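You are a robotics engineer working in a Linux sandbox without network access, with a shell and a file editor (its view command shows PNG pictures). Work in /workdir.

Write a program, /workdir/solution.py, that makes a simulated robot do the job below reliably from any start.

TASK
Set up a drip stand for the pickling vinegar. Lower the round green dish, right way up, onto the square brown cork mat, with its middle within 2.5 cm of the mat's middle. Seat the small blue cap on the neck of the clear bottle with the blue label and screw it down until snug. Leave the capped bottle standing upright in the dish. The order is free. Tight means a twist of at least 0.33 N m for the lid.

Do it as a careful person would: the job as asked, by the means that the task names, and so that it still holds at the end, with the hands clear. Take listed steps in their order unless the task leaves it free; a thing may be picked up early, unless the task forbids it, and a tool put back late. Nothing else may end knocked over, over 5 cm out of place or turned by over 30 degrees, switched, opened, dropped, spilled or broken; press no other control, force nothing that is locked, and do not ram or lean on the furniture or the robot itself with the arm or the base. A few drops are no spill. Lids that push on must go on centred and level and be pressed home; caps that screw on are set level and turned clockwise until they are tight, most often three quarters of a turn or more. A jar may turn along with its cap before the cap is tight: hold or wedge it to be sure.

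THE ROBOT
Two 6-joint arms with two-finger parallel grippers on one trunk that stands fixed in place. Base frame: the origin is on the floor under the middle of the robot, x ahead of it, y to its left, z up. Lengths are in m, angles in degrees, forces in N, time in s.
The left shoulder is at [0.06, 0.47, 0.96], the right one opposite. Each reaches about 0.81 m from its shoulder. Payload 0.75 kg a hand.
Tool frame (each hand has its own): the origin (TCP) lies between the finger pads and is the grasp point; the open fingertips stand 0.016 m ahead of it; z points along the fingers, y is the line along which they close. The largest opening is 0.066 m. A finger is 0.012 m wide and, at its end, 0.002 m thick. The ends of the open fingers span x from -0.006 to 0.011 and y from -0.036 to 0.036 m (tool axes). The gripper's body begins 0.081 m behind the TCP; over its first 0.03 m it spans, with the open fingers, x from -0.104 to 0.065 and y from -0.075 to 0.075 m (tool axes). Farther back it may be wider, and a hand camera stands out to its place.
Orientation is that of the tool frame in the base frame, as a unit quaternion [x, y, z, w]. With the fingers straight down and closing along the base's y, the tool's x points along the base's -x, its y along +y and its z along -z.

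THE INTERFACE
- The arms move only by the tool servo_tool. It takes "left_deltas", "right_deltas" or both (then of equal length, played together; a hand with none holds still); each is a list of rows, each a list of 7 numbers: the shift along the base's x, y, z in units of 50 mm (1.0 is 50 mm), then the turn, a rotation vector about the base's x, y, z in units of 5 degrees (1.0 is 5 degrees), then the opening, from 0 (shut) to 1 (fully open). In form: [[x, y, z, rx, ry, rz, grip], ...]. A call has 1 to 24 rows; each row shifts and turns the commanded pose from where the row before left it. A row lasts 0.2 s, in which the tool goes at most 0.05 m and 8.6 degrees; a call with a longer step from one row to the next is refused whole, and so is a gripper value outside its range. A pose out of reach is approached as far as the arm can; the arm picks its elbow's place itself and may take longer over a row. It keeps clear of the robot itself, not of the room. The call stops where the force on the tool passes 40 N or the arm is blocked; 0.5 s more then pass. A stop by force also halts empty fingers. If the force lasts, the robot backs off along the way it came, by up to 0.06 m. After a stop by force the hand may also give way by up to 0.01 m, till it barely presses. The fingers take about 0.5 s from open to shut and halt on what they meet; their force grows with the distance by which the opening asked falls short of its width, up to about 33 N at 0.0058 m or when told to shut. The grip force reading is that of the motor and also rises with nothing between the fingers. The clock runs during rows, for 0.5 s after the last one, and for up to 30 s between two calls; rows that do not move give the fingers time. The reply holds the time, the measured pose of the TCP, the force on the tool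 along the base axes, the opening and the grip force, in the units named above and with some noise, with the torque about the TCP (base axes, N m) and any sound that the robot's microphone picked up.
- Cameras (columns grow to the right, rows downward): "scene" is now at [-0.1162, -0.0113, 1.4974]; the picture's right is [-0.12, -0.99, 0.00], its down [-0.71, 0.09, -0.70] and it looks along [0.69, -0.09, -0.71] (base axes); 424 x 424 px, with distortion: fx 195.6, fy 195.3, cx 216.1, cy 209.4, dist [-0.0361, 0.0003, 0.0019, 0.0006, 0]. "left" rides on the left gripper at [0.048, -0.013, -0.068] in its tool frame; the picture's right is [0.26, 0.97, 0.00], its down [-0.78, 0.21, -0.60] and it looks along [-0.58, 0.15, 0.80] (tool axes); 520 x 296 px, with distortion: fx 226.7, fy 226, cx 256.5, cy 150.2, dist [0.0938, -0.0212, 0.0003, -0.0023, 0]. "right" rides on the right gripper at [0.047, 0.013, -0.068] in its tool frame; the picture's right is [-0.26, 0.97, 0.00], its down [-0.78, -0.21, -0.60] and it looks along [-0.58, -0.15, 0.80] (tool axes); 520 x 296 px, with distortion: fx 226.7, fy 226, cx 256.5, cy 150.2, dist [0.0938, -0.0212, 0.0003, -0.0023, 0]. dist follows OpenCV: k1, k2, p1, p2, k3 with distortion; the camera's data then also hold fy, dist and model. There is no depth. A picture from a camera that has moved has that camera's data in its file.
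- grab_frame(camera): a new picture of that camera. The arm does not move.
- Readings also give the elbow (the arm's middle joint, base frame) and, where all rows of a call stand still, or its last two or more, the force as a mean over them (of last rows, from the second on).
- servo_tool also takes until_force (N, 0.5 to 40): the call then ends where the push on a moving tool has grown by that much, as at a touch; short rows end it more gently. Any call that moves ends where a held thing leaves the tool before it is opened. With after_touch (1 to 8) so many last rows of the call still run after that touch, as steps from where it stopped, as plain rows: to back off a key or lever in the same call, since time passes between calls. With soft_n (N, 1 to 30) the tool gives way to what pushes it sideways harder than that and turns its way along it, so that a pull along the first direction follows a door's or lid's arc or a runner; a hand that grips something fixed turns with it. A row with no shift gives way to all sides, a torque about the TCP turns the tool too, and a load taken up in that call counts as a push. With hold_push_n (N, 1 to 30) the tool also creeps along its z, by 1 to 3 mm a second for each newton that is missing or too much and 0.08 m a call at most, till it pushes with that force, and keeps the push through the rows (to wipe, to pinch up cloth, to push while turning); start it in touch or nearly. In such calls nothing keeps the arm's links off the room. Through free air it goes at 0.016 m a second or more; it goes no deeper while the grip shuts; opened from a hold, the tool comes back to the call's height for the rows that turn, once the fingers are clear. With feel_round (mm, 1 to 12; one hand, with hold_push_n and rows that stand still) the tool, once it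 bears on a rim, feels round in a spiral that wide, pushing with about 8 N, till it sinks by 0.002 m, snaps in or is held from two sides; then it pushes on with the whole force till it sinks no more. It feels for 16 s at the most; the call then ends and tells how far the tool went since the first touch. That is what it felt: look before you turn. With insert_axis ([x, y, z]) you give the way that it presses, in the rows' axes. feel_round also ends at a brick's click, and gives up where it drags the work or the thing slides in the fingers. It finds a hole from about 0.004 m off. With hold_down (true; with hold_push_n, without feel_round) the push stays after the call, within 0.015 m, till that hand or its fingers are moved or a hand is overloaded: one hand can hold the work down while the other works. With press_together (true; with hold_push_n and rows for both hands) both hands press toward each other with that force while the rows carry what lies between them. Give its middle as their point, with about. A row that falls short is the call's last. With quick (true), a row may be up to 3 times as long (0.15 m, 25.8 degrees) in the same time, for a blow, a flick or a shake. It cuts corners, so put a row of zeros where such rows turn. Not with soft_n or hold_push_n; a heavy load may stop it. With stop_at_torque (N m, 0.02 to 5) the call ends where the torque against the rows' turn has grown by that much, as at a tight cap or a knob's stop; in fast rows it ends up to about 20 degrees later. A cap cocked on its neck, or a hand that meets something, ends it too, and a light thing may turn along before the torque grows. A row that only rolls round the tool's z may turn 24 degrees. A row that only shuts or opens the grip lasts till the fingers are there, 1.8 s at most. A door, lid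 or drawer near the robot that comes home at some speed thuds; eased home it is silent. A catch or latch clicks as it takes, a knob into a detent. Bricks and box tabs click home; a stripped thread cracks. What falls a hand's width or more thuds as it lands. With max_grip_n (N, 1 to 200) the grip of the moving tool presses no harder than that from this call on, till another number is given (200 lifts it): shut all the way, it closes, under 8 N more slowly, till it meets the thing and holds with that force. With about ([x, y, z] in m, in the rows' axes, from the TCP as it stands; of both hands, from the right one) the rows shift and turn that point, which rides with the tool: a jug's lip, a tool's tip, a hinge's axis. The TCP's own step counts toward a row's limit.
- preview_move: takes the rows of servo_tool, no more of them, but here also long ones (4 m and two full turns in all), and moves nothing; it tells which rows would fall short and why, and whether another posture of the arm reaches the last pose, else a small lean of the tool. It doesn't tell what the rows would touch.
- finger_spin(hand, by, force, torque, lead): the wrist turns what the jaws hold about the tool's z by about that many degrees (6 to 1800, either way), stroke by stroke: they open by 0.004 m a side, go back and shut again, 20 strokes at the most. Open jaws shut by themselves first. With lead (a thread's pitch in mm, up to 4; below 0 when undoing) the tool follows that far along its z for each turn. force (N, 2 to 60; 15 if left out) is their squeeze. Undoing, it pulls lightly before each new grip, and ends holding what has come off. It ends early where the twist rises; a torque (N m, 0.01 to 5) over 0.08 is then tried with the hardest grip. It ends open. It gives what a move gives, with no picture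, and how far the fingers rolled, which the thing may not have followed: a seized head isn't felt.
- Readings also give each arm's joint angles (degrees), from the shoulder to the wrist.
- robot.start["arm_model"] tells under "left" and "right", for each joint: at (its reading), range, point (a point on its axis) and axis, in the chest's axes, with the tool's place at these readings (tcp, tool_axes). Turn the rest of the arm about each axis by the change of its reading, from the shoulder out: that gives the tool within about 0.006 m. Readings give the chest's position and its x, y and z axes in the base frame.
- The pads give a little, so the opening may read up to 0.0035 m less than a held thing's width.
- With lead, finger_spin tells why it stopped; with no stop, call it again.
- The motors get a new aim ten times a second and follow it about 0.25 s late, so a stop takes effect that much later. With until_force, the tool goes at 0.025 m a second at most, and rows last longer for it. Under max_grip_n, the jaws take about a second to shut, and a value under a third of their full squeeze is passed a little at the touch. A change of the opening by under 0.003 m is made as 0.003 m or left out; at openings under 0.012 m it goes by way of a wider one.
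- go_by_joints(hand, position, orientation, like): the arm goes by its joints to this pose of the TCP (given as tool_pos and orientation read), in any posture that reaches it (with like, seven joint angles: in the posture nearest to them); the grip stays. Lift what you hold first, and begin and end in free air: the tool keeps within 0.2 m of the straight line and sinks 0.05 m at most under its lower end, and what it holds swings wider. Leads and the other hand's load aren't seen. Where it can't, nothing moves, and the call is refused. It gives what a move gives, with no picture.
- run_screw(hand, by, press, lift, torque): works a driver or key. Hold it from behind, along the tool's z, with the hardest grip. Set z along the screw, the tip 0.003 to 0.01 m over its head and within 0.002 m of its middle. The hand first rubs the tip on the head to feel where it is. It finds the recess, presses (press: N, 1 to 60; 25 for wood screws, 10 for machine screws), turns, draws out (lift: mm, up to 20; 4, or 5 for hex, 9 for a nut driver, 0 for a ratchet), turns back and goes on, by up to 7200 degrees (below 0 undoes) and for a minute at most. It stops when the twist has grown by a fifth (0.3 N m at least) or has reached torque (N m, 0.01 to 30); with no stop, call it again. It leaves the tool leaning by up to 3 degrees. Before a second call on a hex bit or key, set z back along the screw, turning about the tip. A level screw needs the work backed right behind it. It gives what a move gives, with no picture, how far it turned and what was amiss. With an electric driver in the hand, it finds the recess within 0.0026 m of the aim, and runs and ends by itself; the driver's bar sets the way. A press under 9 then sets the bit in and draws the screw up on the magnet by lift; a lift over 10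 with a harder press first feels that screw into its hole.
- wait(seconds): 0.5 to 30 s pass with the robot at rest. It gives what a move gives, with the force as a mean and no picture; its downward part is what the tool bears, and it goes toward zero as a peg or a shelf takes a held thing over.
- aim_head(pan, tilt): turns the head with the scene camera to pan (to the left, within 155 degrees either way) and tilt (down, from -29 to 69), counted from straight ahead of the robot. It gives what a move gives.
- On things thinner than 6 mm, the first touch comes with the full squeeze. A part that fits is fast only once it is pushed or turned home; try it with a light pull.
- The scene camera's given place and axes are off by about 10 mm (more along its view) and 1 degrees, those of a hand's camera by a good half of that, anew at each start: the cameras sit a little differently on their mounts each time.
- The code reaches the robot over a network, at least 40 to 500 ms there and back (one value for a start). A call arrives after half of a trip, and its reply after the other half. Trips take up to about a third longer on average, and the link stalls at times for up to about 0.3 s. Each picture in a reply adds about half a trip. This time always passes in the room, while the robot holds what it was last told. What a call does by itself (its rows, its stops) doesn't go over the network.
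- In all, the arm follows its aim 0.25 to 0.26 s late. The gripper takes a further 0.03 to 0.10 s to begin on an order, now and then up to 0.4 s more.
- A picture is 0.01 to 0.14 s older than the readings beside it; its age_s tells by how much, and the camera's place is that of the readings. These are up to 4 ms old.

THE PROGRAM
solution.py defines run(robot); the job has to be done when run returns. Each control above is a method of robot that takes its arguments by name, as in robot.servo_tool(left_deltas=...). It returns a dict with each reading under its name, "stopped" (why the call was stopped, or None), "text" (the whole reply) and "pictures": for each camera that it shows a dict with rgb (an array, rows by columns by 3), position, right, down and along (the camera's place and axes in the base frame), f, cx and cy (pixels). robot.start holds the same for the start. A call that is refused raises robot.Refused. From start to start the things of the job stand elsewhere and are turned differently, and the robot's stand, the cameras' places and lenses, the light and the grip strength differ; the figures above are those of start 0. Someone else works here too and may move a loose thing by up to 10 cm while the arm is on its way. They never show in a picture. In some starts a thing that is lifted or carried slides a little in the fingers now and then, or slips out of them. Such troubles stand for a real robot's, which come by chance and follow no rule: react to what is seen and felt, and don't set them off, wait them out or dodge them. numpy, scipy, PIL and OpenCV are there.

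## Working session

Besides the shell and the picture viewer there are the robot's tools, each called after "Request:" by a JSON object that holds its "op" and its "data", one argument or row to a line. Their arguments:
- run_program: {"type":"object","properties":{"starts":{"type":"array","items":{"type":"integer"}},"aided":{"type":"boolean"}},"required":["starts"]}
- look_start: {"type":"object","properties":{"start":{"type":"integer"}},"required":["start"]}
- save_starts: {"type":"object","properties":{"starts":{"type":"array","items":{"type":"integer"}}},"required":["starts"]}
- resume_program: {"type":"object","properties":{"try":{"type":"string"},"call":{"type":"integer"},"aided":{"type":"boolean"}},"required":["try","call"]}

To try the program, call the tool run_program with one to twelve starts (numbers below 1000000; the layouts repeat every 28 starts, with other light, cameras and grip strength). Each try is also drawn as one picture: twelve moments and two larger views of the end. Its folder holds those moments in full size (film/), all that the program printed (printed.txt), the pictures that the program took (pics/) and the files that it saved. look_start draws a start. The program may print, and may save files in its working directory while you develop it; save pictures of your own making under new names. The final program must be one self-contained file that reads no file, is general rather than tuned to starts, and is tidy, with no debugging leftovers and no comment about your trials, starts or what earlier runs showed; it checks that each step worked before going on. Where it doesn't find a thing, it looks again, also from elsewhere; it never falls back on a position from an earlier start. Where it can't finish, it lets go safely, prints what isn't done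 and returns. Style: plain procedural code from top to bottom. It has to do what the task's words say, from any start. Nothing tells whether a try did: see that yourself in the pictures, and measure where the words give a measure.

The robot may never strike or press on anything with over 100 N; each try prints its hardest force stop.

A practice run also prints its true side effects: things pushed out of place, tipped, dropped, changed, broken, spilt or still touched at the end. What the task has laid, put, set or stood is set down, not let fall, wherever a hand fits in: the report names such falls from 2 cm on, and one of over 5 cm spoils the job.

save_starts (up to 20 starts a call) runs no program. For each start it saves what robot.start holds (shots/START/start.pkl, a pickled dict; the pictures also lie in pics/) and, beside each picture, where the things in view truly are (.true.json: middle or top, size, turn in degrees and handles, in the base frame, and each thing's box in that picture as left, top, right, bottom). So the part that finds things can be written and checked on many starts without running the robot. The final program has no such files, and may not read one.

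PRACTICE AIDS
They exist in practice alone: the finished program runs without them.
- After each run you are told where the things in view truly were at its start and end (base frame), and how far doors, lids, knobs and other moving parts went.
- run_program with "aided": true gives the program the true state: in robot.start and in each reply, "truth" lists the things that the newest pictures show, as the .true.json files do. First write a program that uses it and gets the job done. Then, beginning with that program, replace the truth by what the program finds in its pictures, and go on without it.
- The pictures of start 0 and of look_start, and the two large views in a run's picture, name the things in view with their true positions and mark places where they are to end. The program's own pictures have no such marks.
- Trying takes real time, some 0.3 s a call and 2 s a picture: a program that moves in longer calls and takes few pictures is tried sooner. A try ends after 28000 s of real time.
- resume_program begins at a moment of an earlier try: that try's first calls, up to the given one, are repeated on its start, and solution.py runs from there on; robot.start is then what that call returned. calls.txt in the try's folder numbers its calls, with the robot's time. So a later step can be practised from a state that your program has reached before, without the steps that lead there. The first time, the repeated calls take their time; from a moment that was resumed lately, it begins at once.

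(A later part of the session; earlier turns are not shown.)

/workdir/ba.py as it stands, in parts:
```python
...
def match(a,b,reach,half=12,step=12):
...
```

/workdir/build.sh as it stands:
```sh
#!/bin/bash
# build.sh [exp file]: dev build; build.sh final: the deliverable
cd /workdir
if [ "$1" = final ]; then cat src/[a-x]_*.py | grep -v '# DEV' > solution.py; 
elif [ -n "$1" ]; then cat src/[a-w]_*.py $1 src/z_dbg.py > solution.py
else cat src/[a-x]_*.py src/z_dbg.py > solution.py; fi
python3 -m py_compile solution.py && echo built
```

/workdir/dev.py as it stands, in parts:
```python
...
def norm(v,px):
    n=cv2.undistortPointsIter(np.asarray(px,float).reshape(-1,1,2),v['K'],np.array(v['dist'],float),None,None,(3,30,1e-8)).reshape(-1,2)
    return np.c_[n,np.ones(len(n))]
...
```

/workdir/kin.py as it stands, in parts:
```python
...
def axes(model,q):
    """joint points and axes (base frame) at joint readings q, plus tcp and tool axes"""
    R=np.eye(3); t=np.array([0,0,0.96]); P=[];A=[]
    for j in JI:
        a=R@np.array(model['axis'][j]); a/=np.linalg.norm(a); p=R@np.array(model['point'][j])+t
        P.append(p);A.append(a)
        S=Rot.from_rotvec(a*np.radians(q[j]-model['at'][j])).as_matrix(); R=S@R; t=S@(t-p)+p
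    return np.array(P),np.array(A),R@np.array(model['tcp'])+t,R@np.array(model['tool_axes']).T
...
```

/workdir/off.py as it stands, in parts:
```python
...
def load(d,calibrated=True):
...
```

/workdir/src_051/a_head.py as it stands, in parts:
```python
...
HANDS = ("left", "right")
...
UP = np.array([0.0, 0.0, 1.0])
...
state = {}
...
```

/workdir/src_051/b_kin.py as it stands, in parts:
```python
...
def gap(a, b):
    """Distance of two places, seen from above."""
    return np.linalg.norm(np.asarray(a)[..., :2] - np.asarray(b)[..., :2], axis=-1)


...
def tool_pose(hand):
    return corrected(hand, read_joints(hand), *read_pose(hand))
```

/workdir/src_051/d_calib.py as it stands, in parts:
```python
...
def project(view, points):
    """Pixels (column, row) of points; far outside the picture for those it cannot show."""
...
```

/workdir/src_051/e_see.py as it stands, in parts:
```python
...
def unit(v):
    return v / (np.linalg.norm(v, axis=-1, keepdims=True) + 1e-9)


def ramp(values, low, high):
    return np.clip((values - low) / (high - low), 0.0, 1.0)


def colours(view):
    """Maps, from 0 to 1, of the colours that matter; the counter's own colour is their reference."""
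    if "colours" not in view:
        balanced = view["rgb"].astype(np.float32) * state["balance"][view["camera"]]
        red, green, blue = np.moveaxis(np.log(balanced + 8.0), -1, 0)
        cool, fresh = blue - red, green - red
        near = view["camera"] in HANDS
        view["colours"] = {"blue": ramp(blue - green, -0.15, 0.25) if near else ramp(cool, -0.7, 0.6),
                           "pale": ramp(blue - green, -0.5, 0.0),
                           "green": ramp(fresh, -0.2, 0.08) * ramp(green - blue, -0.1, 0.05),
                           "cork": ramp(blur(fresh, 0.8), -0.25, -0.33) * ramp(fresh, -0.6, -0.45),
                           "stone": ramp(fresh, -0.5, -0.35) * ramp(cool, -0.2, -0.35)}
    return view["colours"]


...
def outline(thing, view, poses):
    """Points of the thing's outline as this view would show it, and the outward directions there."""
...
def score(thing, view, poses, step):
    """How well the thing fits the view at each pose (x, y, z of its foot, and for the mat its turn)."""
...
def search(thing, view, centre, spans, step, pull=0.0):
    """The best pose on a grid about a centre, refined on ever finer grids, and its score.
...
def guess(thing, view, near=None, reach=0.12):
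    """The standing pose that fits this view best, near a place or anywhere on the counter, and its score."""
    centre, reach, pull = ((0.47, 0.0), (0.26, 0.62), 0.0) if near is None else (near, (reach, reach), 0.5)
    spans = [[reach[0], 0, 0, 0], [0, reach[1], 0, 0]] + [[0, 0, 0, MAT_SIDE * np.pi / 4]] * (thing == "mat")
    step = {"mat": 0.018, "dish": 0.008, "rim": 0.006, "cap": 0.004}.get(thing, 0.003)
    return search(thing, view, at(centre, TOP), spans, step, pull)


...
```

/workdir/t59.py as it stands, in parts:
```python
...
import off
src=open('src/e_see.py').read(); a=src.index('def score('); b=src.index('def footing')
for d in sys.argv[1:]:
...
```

View /workdir/v173.png

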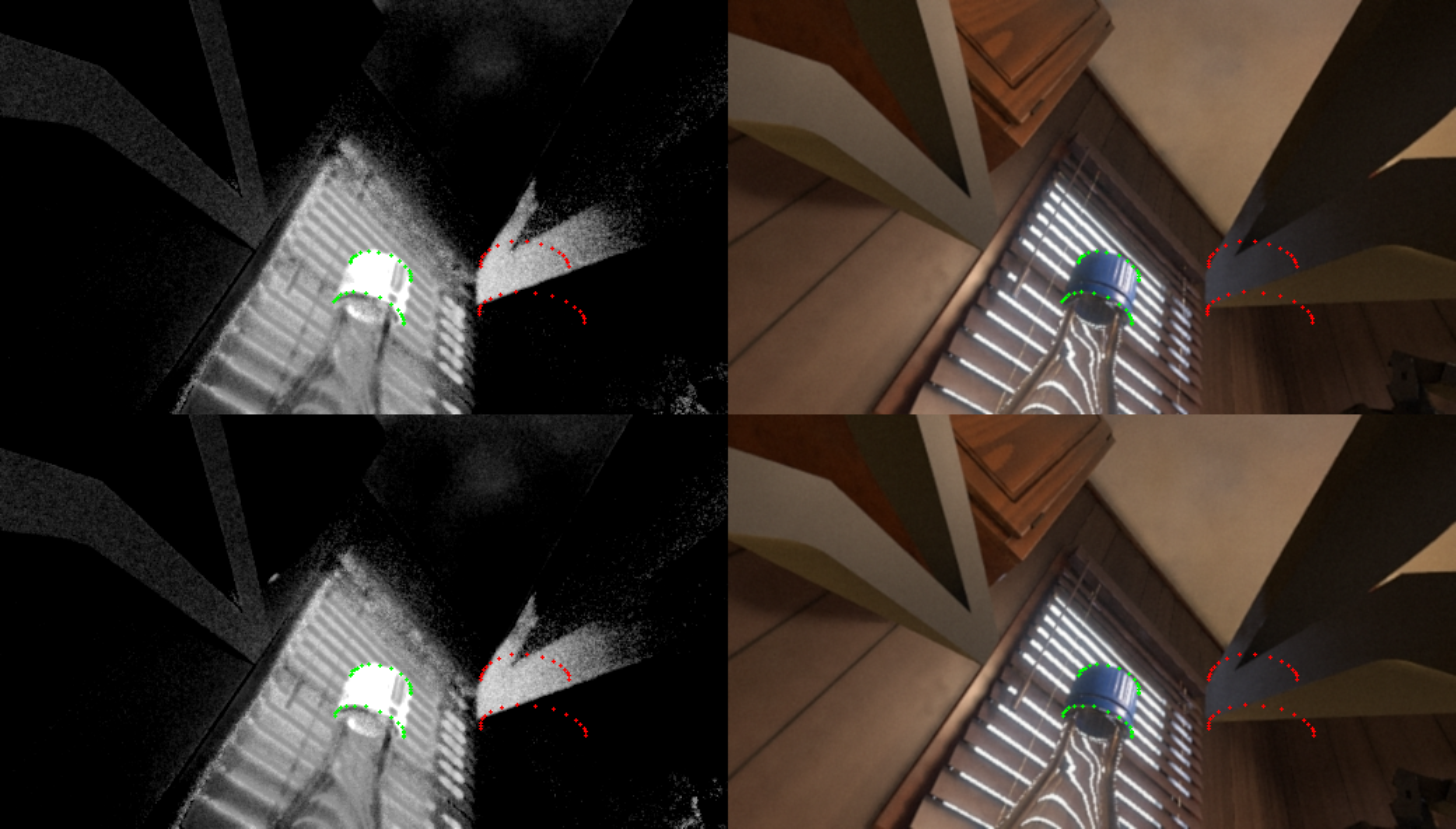

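```bash
cd /workdir; cat > t75.py <<'E'
exec(open('t73.py').read().split("def maps(r)")[0])
R=[r for r in R if r['stage']=='take_bottle' and r['k']==0]
def maps(r):
    v=r['view']; red,green,blue=np.moveaxis(np.log(v['rgb'].astype(np.float32)*r['balance'][v['camera']]+8.0),-1,0)
    bg,br=blue-green,blue-red
    now=ramp(bg,-0.15,0.25)
    return {'now':now,'bg-.05...35':ramp(bg,-0.05,0.35),'bg-.1...3':ramp(bg,-0.1,0.3),'bg0...4':ramp(bg,0.0,0.4),'bg0..3':ramp(bg,0.0,0.3),'bg.05..3':ramp(bg,0.05,0.3),'bg-.05..3':ramp(bg,-0.05,0.3),
            'br-.1..6':ramp(br,-0.1,0.6),'br-.1..5':ramp(br,-0.1,0.5),'br0..5':ramp(br,0.0,0.5),'sum':ramp(br+bg,-0.1,0.8)}
def one(r):
    state['seen']={}; v=r['view']; out={}
    g=np.stack(np.meshgrid(np.arange(-.12,.121,.003),np.arange(-.12,.121,.003)),-1).reshape(-1,2)+0.0012; d=np.linalg.norm(g,axis=1)
    poses=np.c_[g+r['pos'][:2],np.full(len(g),r['pos'][2]),np.zeros(len(g))]
    for name,m in maps(r).items():
        v['colours']={'blue':m}; sc=score(r['thing'],v,poses,0.003)-0.5*d
        out[name]=(sc[d<0.012].max(),sc[d>0.03].max(),guess(r['thing'],v,r['pos'],0.012)[1])
    del v['colours']
    return out
if __name__=='__main__':
    with Pool(2) as P: O=P.map(one,R)
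    G=collections.defaultdict(list)
    for r,o in zip(R,O): G[(r['thing'],r['view']['camera'])].append((r,o))
    for k,v in sorted(G.items(),key=str):
        print(k,len(v))
        for name in v[0][1]:
            a=np.array([o[name] for r,o in v]); m=a[:,0]-a[:,1]; w=np.argsort(m)[:3]; f=np.argsort(a[:,2])[:3]
            print(f"   {name:12s} margin 0/5/25/50 {np.round(np.percentile(m,[0,5,25,50]),2)}",[v[i][0]['run'][:3]+v[i][0]['run'][-3:] for i in w],'fit',np.round(a[f,2],2),[v[i][0]['run'][:3]+v[i][0]['run'][-3:] for i in f])
E
time python3 t75.py
```

```text
('head', 'left') 71
   now          margin 0/5/25/50 [-0.02  0.01  0.1   0.18] ['051367', '051329', '052173'] fit [0.16 0.18 0.19] ['042149', '051329', '031121']
   bg-.05...35  margin 0/5/25/50 [-0.07  0.11  0.2   0.27] ['042149', '052173', '042149'] fit [0.12 0.21 0.22] ['042149', '031121', '033126']
   bg-.1...3    margin 0/5/25/50 [-0.02  0.06  0.16  0.24] ['042149', '051367', '042149'] fit [0.15 0.2  0.21] ['042149', '031121', '033126']
   bg0...4      margin 0/5/25/50 [-0.12  0.15  0.23  0.29] ['042149', '052173', '042149'] fit [0.09 0.21 0.22] ['042149', '031118', '031121']
   bg0..3       margin 0/5/25/50 [-0.14  0.17  0.28  0.32] ['042149', '052173', '051367'] fit [0.12 0.26 0.27] ['042149', '031118', '031118']
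   bg.05..3     margin 0/5/25/50 [-0.24  0.25  0.31  0.36] ['042149', '052173', '051329'] fit [0.09 0.22 0.23] ['042149', '031118', '031118']
   bg-.05..3    margin 0/5/25/50 [-0.07  0.11  0.22  0.28] ['042149', '051367', '042149'] fit [0.14 0.23 0.24] ['042149', '031121', '033126']
   br-.1..6     margin 0/5/25/50 [-0.11  0.16  0.22  0.28] ['042149', '031121', '051329'] fit [0.1 0.2 0.2] ['042149', '031121', '031118']
   br-.1..5     margin 0/5/25/50 [-0.11  0.17  0.24  0.3 ] ['042149', '051329', '042149'] fit [0.12 0.22 0.23] ['042149', '031121', '031118']
   br0..5       margin 0/5/25/50 [-0.21  0.24  0.28  0.33] ['042149', '033126', '031121'] fit [0.08 0.2  0.21] ['042149', '031118', '031118']
   sum          margin 0/5/25/50 [-0.12  0.17  0.25  0.31] ['042149', '051329', '042149'] fit [0.12 0.24 0.24] ['042149', '031121', '031118']
('ring', 'left') 64
   now          margin 0/5/25/50 [0.01 0.07 0.13 0.18] ['043160', '031117', '031124'] fit [0.27 0.28 0.29] ['029109', '043160', '031137']
   bg-.05...35  margin 0/5/25/50 [0.14 0.2  0.22 0.29] ['043160', '031117', '029109'] fit [0.32 0.33 0.35] ['036t11', '042139', '029110']
   bg-.1...3    margin 0/5/25/50 [0.08 0.14 0.19 0.25] ['043160', '031117', '031124'] fit [0.32 0.32 0.32] ['036t11', '043160', '029109']
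   bg0...4      margin 0/5/25/50 [0.19 0.22 0.26 0.33] ['043160', '036t11', '031115'] fit [0.3  0.32 0.34] ['036t11', '042139', '029110']
   bg0..3       margin 0/5/25/50 [0.2  0.26 0.32 0.38] ['043160', '031117', '031124'] fit [0.4  0.43 0.43] ['036t11', '043160', '042139']
   bg.05..3     margin 0/5/25/50 [0.22 0.28 0.39 0.46] ['036t11', '033130', '029110'] fit [0.34 0.4  0.43] ['036t11', '033130', '029110']
   bg-.05..3    margin 0/5/25/50 [0.13 0.19 0.24 0.31] ['043160', '031117', '031124'] fit [0.36 0.37 0.37] ['036t11', '043160', '029109']
   br-.1..6     margin 0/5/25/50 [0.19 0.19 0.23 0.28] ['043160', '036t11', '031116'] fit [0.31 0.35 0.36] ['036t11', '033130', '029110']
   br-.1..5     margin 0/5/25/50 [0.18 0.2  0.24 0.28] ['043160', '031124', '031116'] fit [0.36 0.41 0.41] ['036t11', '033130', '029109']
   br0..5       margin 0/5/25/50 [0.25 0.29 0.34 0.39] ['043160', '036t11', '031117'] fit [0.39 0.45 0.47] ['036t11', '033130', '029110']
   sum          margin 0/5/25/50 [0.2  0.23 0.28 0.32] ['043160', '031124', '031116'] fit [0.38 0.42 0.42] ['036t11', '029109', '043160']
('ring', 'right') 60
   now          margin 0/5/25/50 [0.33 0.36 0.43 0.48] ['043151', '028t23', '029109'] fit [0.67 0.72 0.72] ['042139', '033127', '043153']
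   bg-.05...35  margin 0/5/25/50 [0.29 0.31 0.38 0.45] ['028t23', '031120', '043151'] fit [0.57 0.64 0.67] ['042139', '028t23', '043153']
   bg-.1...3    margin 0/5/25/50 [0.34 0.35 0.42 0.48] ['028t23', '043151', '031120'] fit [0.63 0.7  0.7 ] ['042139', '028t23', '043153']
   bg0...4      margin 0/5/25/50 [0.22 0.25 0.35 0.39] ['033132', '028t23', '031137'] fit [0.47 0.55 0.6 ] ['042139', '028t23', '033126']
   bg0..3       margin 0/5/25/50 [0.28 0.31 0.4  0.47] ['028t23', '031120', '043151'] fit [0.59 0.67 0.69] ['042139', '028t23', '043153']
   bg.05..3     margin 0/5/25/50 [0.25 0.26 0.38 0.43] ['028t23', '031120', '036t11'] fit [0.56 0.64 0.66] ['042139', '028t23', '031120']
   bg-.05..3    margin 0/5/25/50 [0.32 0.34 0.42 0.48] ['028t23', '031120', '043151'] fit [0.62 0.69 0.71] ['042139', '028t23', '043153']
   br-.1..6     margin 0/5/25/50 [0.23 0.29 0.35 0.41] ['031137', '033132', '036t11'] fit [0.57 0.61 0.62] ['042139', '036t11', '031119']
   br-.1..5     margin 0/5/25/50 [0.27 0.32 0.39 0.44] ['031137', '036t11', '033132'] fit [0.62 0.66 0.66] ['042139', '036t11', '031119']
   br0..5       margin 0/5/25/50 [0.23 0.29 0.36 0.4 ] ['031137', '036t11', '033132'] fit [0.58 0.63 0.64] ['042139', '036t11', '031119']
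   sum          margin 0/5/25/50 [0.3  0.32 0.4  0.44] ['031137', '036t11', '031120'] fit [0.61 0.67 0.68] ['042139', '036t11', '028t23']
real	0m56.850s
user	1m49.305s
sys	0m2.889s
```

```bash
cd /workdir; grep -n "see head\|SETBACK\|> take_bottle\|see capped" runs/042_start149/notes.txt | cut -c1-120; cat > t74.py <<'E'
exec(open('t73.py').read().split("def maps(r)")[0])
state['seen']={}; ims=[]
for r in [r for r in R if r['run']=='042_start149' and r['thing']=='head' and r['k']==0 and r['fit']<0.2]:
    v=r['view']; state['balance']=r['balance']
    red,green,blue=np.moveaxis(np.log(v['rgb'].astype(np.float32)*r['balance'][v['camera']]+8.0),-1,0)
    v['colours']={'blue':ramp(blue-green,0,0.3)}
    p,f=guess('head',v,r['pos']); print(r['pos'],r['fit'],p,f)
    im=np.hstack([v['rgb'][:,:,::-1],np.repeat((colours(v)['blue']*255).astype(np.uint8)[...,None],3,2)]).copy()
    for P,c in ((np.r_[r['pos'],0],(0,0,255)),(p,(0,255,0))):
        for o in (0,520):
            for q in project(v,outline('head',v,P[None])[0][0]): cv2.circle(im,(int(q[0])+o,int(q[1])),1,c,-1)
    ims.append(im[::-1,::-1])
cv2.imwrite('v173.png',cv2.resize(np.vstack(ims[:2]),None,fx=1.4,fy=1.4))
E
python3 t74.py
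```

```text
21:[72] > take_bottle left open bottle
47:[142] > take_bottle right open bottle
80:[240] see capped bottle scene [0.3397 0.2163 0.91  ] fit 0.85 err [-2.3  1.3] tilt 0 foot 0.91
106:[299] see capped bottle scene [0.339 0.216 0.91 ] fit 0.85 err [-3.  1.] tilt 0 foot 0.91
107:[299] > take_bottle left capped bottle
108:[301] see capped bottle scene [0.339 0.216 0.91 ] fit 0.85 err [-3.  1.] tilt 0 foot 0.91
109:[303] see capped bottle scene [0.3393 0.216  0.91  ] fit 0.85 err [-2.7  1. ] tilt 0 foot 0.91
110:[307] see head left [0.286 0.183 0.91 ] fit 0.16 err [-56. -32.] tilt 0 foot 0.91
111:[307] !! SETBACK in take_bottle the bottle is not where it was
112:[307] !! SETBACK in stand_bottle the bottle is not where it was
117:[318] see capped bottle scene [0.3397 0.216  0.91  ] fit 0.85 err [-2.3  1. ] tilt 0 foot 0.91
118:[318] > take_bottle left capped bottle
119:[320] see capped bottle scene [0.339 0.216 0.91 ] fit 0.86 err [-3.  1.] tilt 0 foot 0.91
120:[322] see capped bottle scene [0.3387 0.216  0.91  ] fit 0.85 err [-3.3  1. ] tilt 0 foot 0.91
121:[326] see head left [0.344  0.2147 0.91  ] fit 0.21 err [ 2.  -0.3] tilt 0 foot 0.91
122:[338] see head left [0.3427 0.216  0.91  ] fit 0.50 err [0.7 1. ] tilt 0 foot 0.91
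140:[377] see capped bottle scene [0.3737 0.055  0.92  ] fit 0.71 err [-3.3  1. ] tilt 0 foot 0.92
[0.286 0.183 0.91 ] 0.16 [0.344 0.215 0.91  0.   ] 0.3003133
```

View /workdir/v173.png

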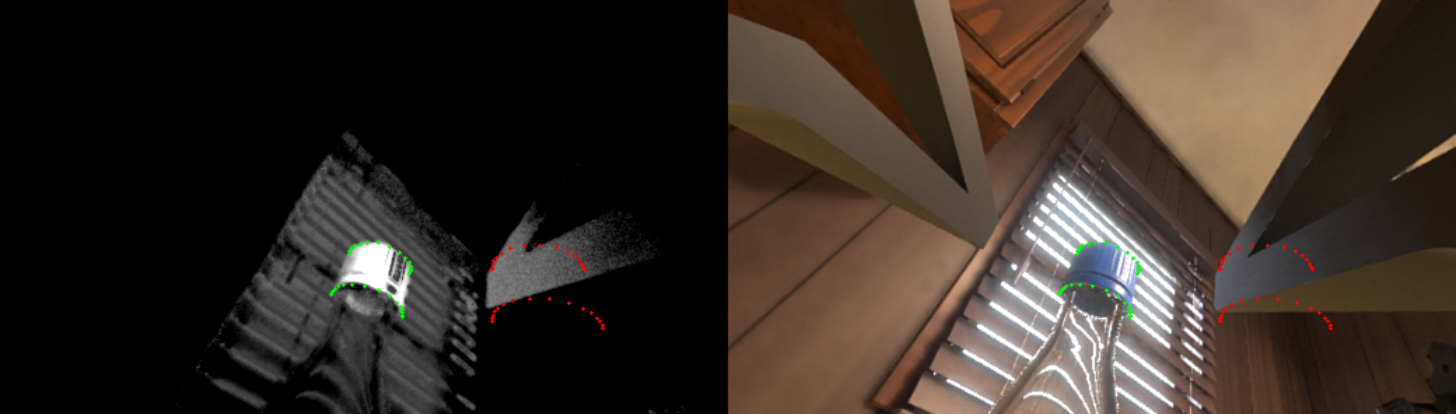

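```bash
cd /workdir; python3 - <<'E'
p='src/e_see.py'; s=open(p).read()
old='''        near = view["camera"] in HANDS
        view["colours"] = {"blue": ramp(blue - green, -0.15, 0.25) if near else ramp(cool, -0.7, 0.6),
'''
new='''        # A hand's camera that looks up has the window's bluish light before it, so only deep blue counts there.
        near, blues = view["camera"] in HANDS, (0.03, 0.3) if view["axes"][2, 2] > 0.0 else (-0.15, 0.25)
        view["colours"] = {"blue": ramp(blue - green, *blues) if near else ramp(cool, -0.7, 0.6),
'''
assert s.count(old)==1; open(p,'w').write(s.replace(old,new))
E
cat > t76.py <<'E'
exec(open('off.py').read())
import re
from multiprocessing import Pool
def oldmap(v):
    red,green,blue=np.moveaxis(np.log(v['rgb'].astype(np.float32)*state['balance'][v['camera']]+8.0),-1,0)
    return {'blue':ramp(blue-green,-0.15,0.25)}
def one(d):
    try: L,views=load(d)
    except Exception: return [],[],[]
    s=pickle.load(open(d+'/state.pkl','rb')); state['seen']={k:v for k,v in s['seen'].items() if k=='mat'}
    byc={v['call']:v for v in views}; seqs=[]; looks=[]; ups=[]; foot=None; cur=None; stage=None; hint=None
    for l in open(d+'/notes.txt'):
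        m=re.match(r'\[(\d+)\] > (\w+)',l)
        if m and m[2] in('take_bottle','seat_cap','take_cap','retake_capped_bottle'): stage=m[2]; k=0
        m=re.match(r'\[(\d+)\] see (open|capped) bottle \w+ \[([^\]]*)\]',l)
        if m: hint=np.array(m[3].split(),float)
        m=re.match(r'\[(\d+)\] see (head|ring|cap) (left|right) \[([^\]]*)\] fit ([-\d.]+)',l)
        if m and int(m[1]) in byc:
            v=byc[int(m[1])]; pos=np.array(m[4].split(),float); ups.append((stage,float(v['axes'][2,2])))
            if stage=='take_bottle':
                p,f=guess(m[2],v,hint if k==0 else foot,0.12 if k==0 else 0.015)
                looks.append((os.path.basename(d),m[2],m[3],min(k,1),f,gap(p,pos)*1000,gap(p,hint)*1000)); k+=1
            foot=pos
        m=re.match(r'\[(\d+)\]    width',l)
        if m and stage=='take_bottle':
            state['reply']=L[int(m[1])][2]; cur={'stand':tool_pose('left'),'foot':foot,'rows':[],'run':os.path.basename(d)}; seqs.append(cur)
        m=re.match(r'\[(\d+)\]    slide (ring|head) ',l)
        if m and cur and int(m[1]) in byc:
            v=dict(byc[int(m[1])]); state['reply']=v['reply']; (start,tool),(here,axes)=cur['stand'],tool_pose('left')
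            v["place"], v["axes"] = start + tool @ axes.T @ (v["place"] - here), tool @ axes.T @ v["axes"]
            side = unit(np.cross(cur["foot"] - v["place"], UP)); row=[]
            for w in (dict(v,colours=oldmap(v)),v):
                pose, fit = search(m[2], w, cur["foot"] - UP * 0.02, np.c_[[UP * 0.03, side * 0.005], np.zeros(2)], 0.002); row+=[pose[2],fit]
            cur['rows'].append(row); cur['thing']=m[2]
    return [(c['run'],c['thing'],np.array(c['rows'])) for c in seqs if c['rows']],looks,ups
if __name__=='__main__':
    rows=[os.path.dirname(d) for d in sorted(glob.glob('runs/*/log.pkl'))]
    rows=[d for d in rows if os.path.exists(d+'/state.pkl') and int(os.path.basename(d)[:3]) in (31,33,36,42,43,52)]
    with Pool(2) as P: O=P.map(one,rows)
    S,K,U=(sum((o[i] for o in O),[]) for i in range(3))
    for st in set(u[0] for u in U): z=[u[1] for u in U if u[0]==st]; print('camera z',st,round(min(z),2),round(max(z),2))
    for key in sorted(set(k[1:4] for k in K)):
        a=np.array([k[4:] for k in K if k[1:4]==key]); print(key,len(a),'fit min/50',np.round(np.percentile(a[:,0],[0,50]),2),'vs old mm 50/95/max',np.round(np.percentile(a[:,1],[50,95,100]),1),'vs head cam max',a[:,2].max().round(1))
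    print([k for k in K if k[5]>5])
    for th in ('ring','head'):
        Q=[(r,a) for r,t,a in S if t==th]
        d=np.array([np.abs((a[0,0]-a[:,0])-(a[0,2]-a[:,2])).max()*1000 for r,a in Q])
        ro=np.array([(a[:,1]/a[0,1]).min() for r,a in Q]); rn=np.array([(a[:,3]/a[0,3]).min() for r,a in Q])
        print(th,len(Q),'slide diff 50/95/max',np.round(np.percentile(d,[50,95,100]),1),'ratio old',np.round(np.sort(ro)[:5],2),'new',np.round(np.sort(rn)[:5],2),'max slides',np.round(sorted((a[0,2]-a[:,2]).max()*1000 for r,a in Q)[-6:],1))
E
time python3 t76.py
```

```text
camera z take_cap -0.98 -0.79
camera z take_bottle 0.69 0.78
camera z seat_cap -0.81 -0.79
('head', 'left', 0) 58 fit min/50 [0.29 0.41] vs old mm 50/95/max [ 0.3  3.9 66.2] vs head cam max 47.5
('head', 'left', 1) 45 fit min/50 [0.47 0.54] vs old mm 50/95/max [0.4 0.5 0.8] vs head cam max 10.8
('ring', 'left', 0) 49 fit min/50 [0.38 0.61] vs old mm 50/95/max [1.  2.8 3.1] vs head cam max 7.0
('ring', 'left', 1) 49 fit min/50 [0.52 0.6 ] vs old mm 50/95/max [0.4 0.7 0.9] vs head cam max 6.1
('ring', 'right', 0) 50 fit min/50 [0.57 0.76] vs old mm 50/95/max [0.5 0.9 1.7] vs head cam max 11.9
('ring', 'right', 1) 51 fit min/50 [0.61 0.76] vs old mm 50/95/max [0.1 0.5 0.8] vs head cam max 12.6
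[('042_start149', 'head', 'left', 0, np.float32(0.33147308), np.float64(66.21279665192567), np.float64(4.772606981320375))]
ring 49 slide diff 50/95/max [0.9 1.9 2.2] ratio old [0.55 0.76 0.77 0.81 0.86] new [0.76 0.8  0.81 0.84 0.85] max slides [ 3.1  6.7 11.1 28.7 29.8 41.3]
head 45 slide diff 50/95/max [0.9 2.6 3.3] ratio old [0.55 0.67 0.67 0.67 0.69] new [0.57 0.61 0.62 0.66 0.69] max slides [ 2.2  2.7  5.6  6.2  9.1 11.8]
real	0m13.266s
user	0m21.481s
sys	0m2.079s
```

```bash
cd /workdir; ./build.sh final; python3 lint.py | head -2; diff solution.py final_051.py; cp solution.py final_053.py; rm -rf src_053; cp -r src src_053
```

```text
built
lines 1266 long []
unused {'run'}
495,497c495,496
<         # A hand's camera that looks up has the window's bluish light before it, so only deep blue counts there.
<         near, blues = view["camera"] in HANDS, (0.03, 0.3) if view["axes"][2, 2] > 0.0 else (-0.15, 0.25)
<         view["colours"] = {"blue": ramp(blue - green, *blues) if near else ramp(cool, -0.7, 0.6),
---
>         near = view["camera"] in HANDS
>         view["colours"] = {"blue": ramp(blue - green, -0.15, 0.25) if near else ramp(cool, -0.7, 0.6),
```

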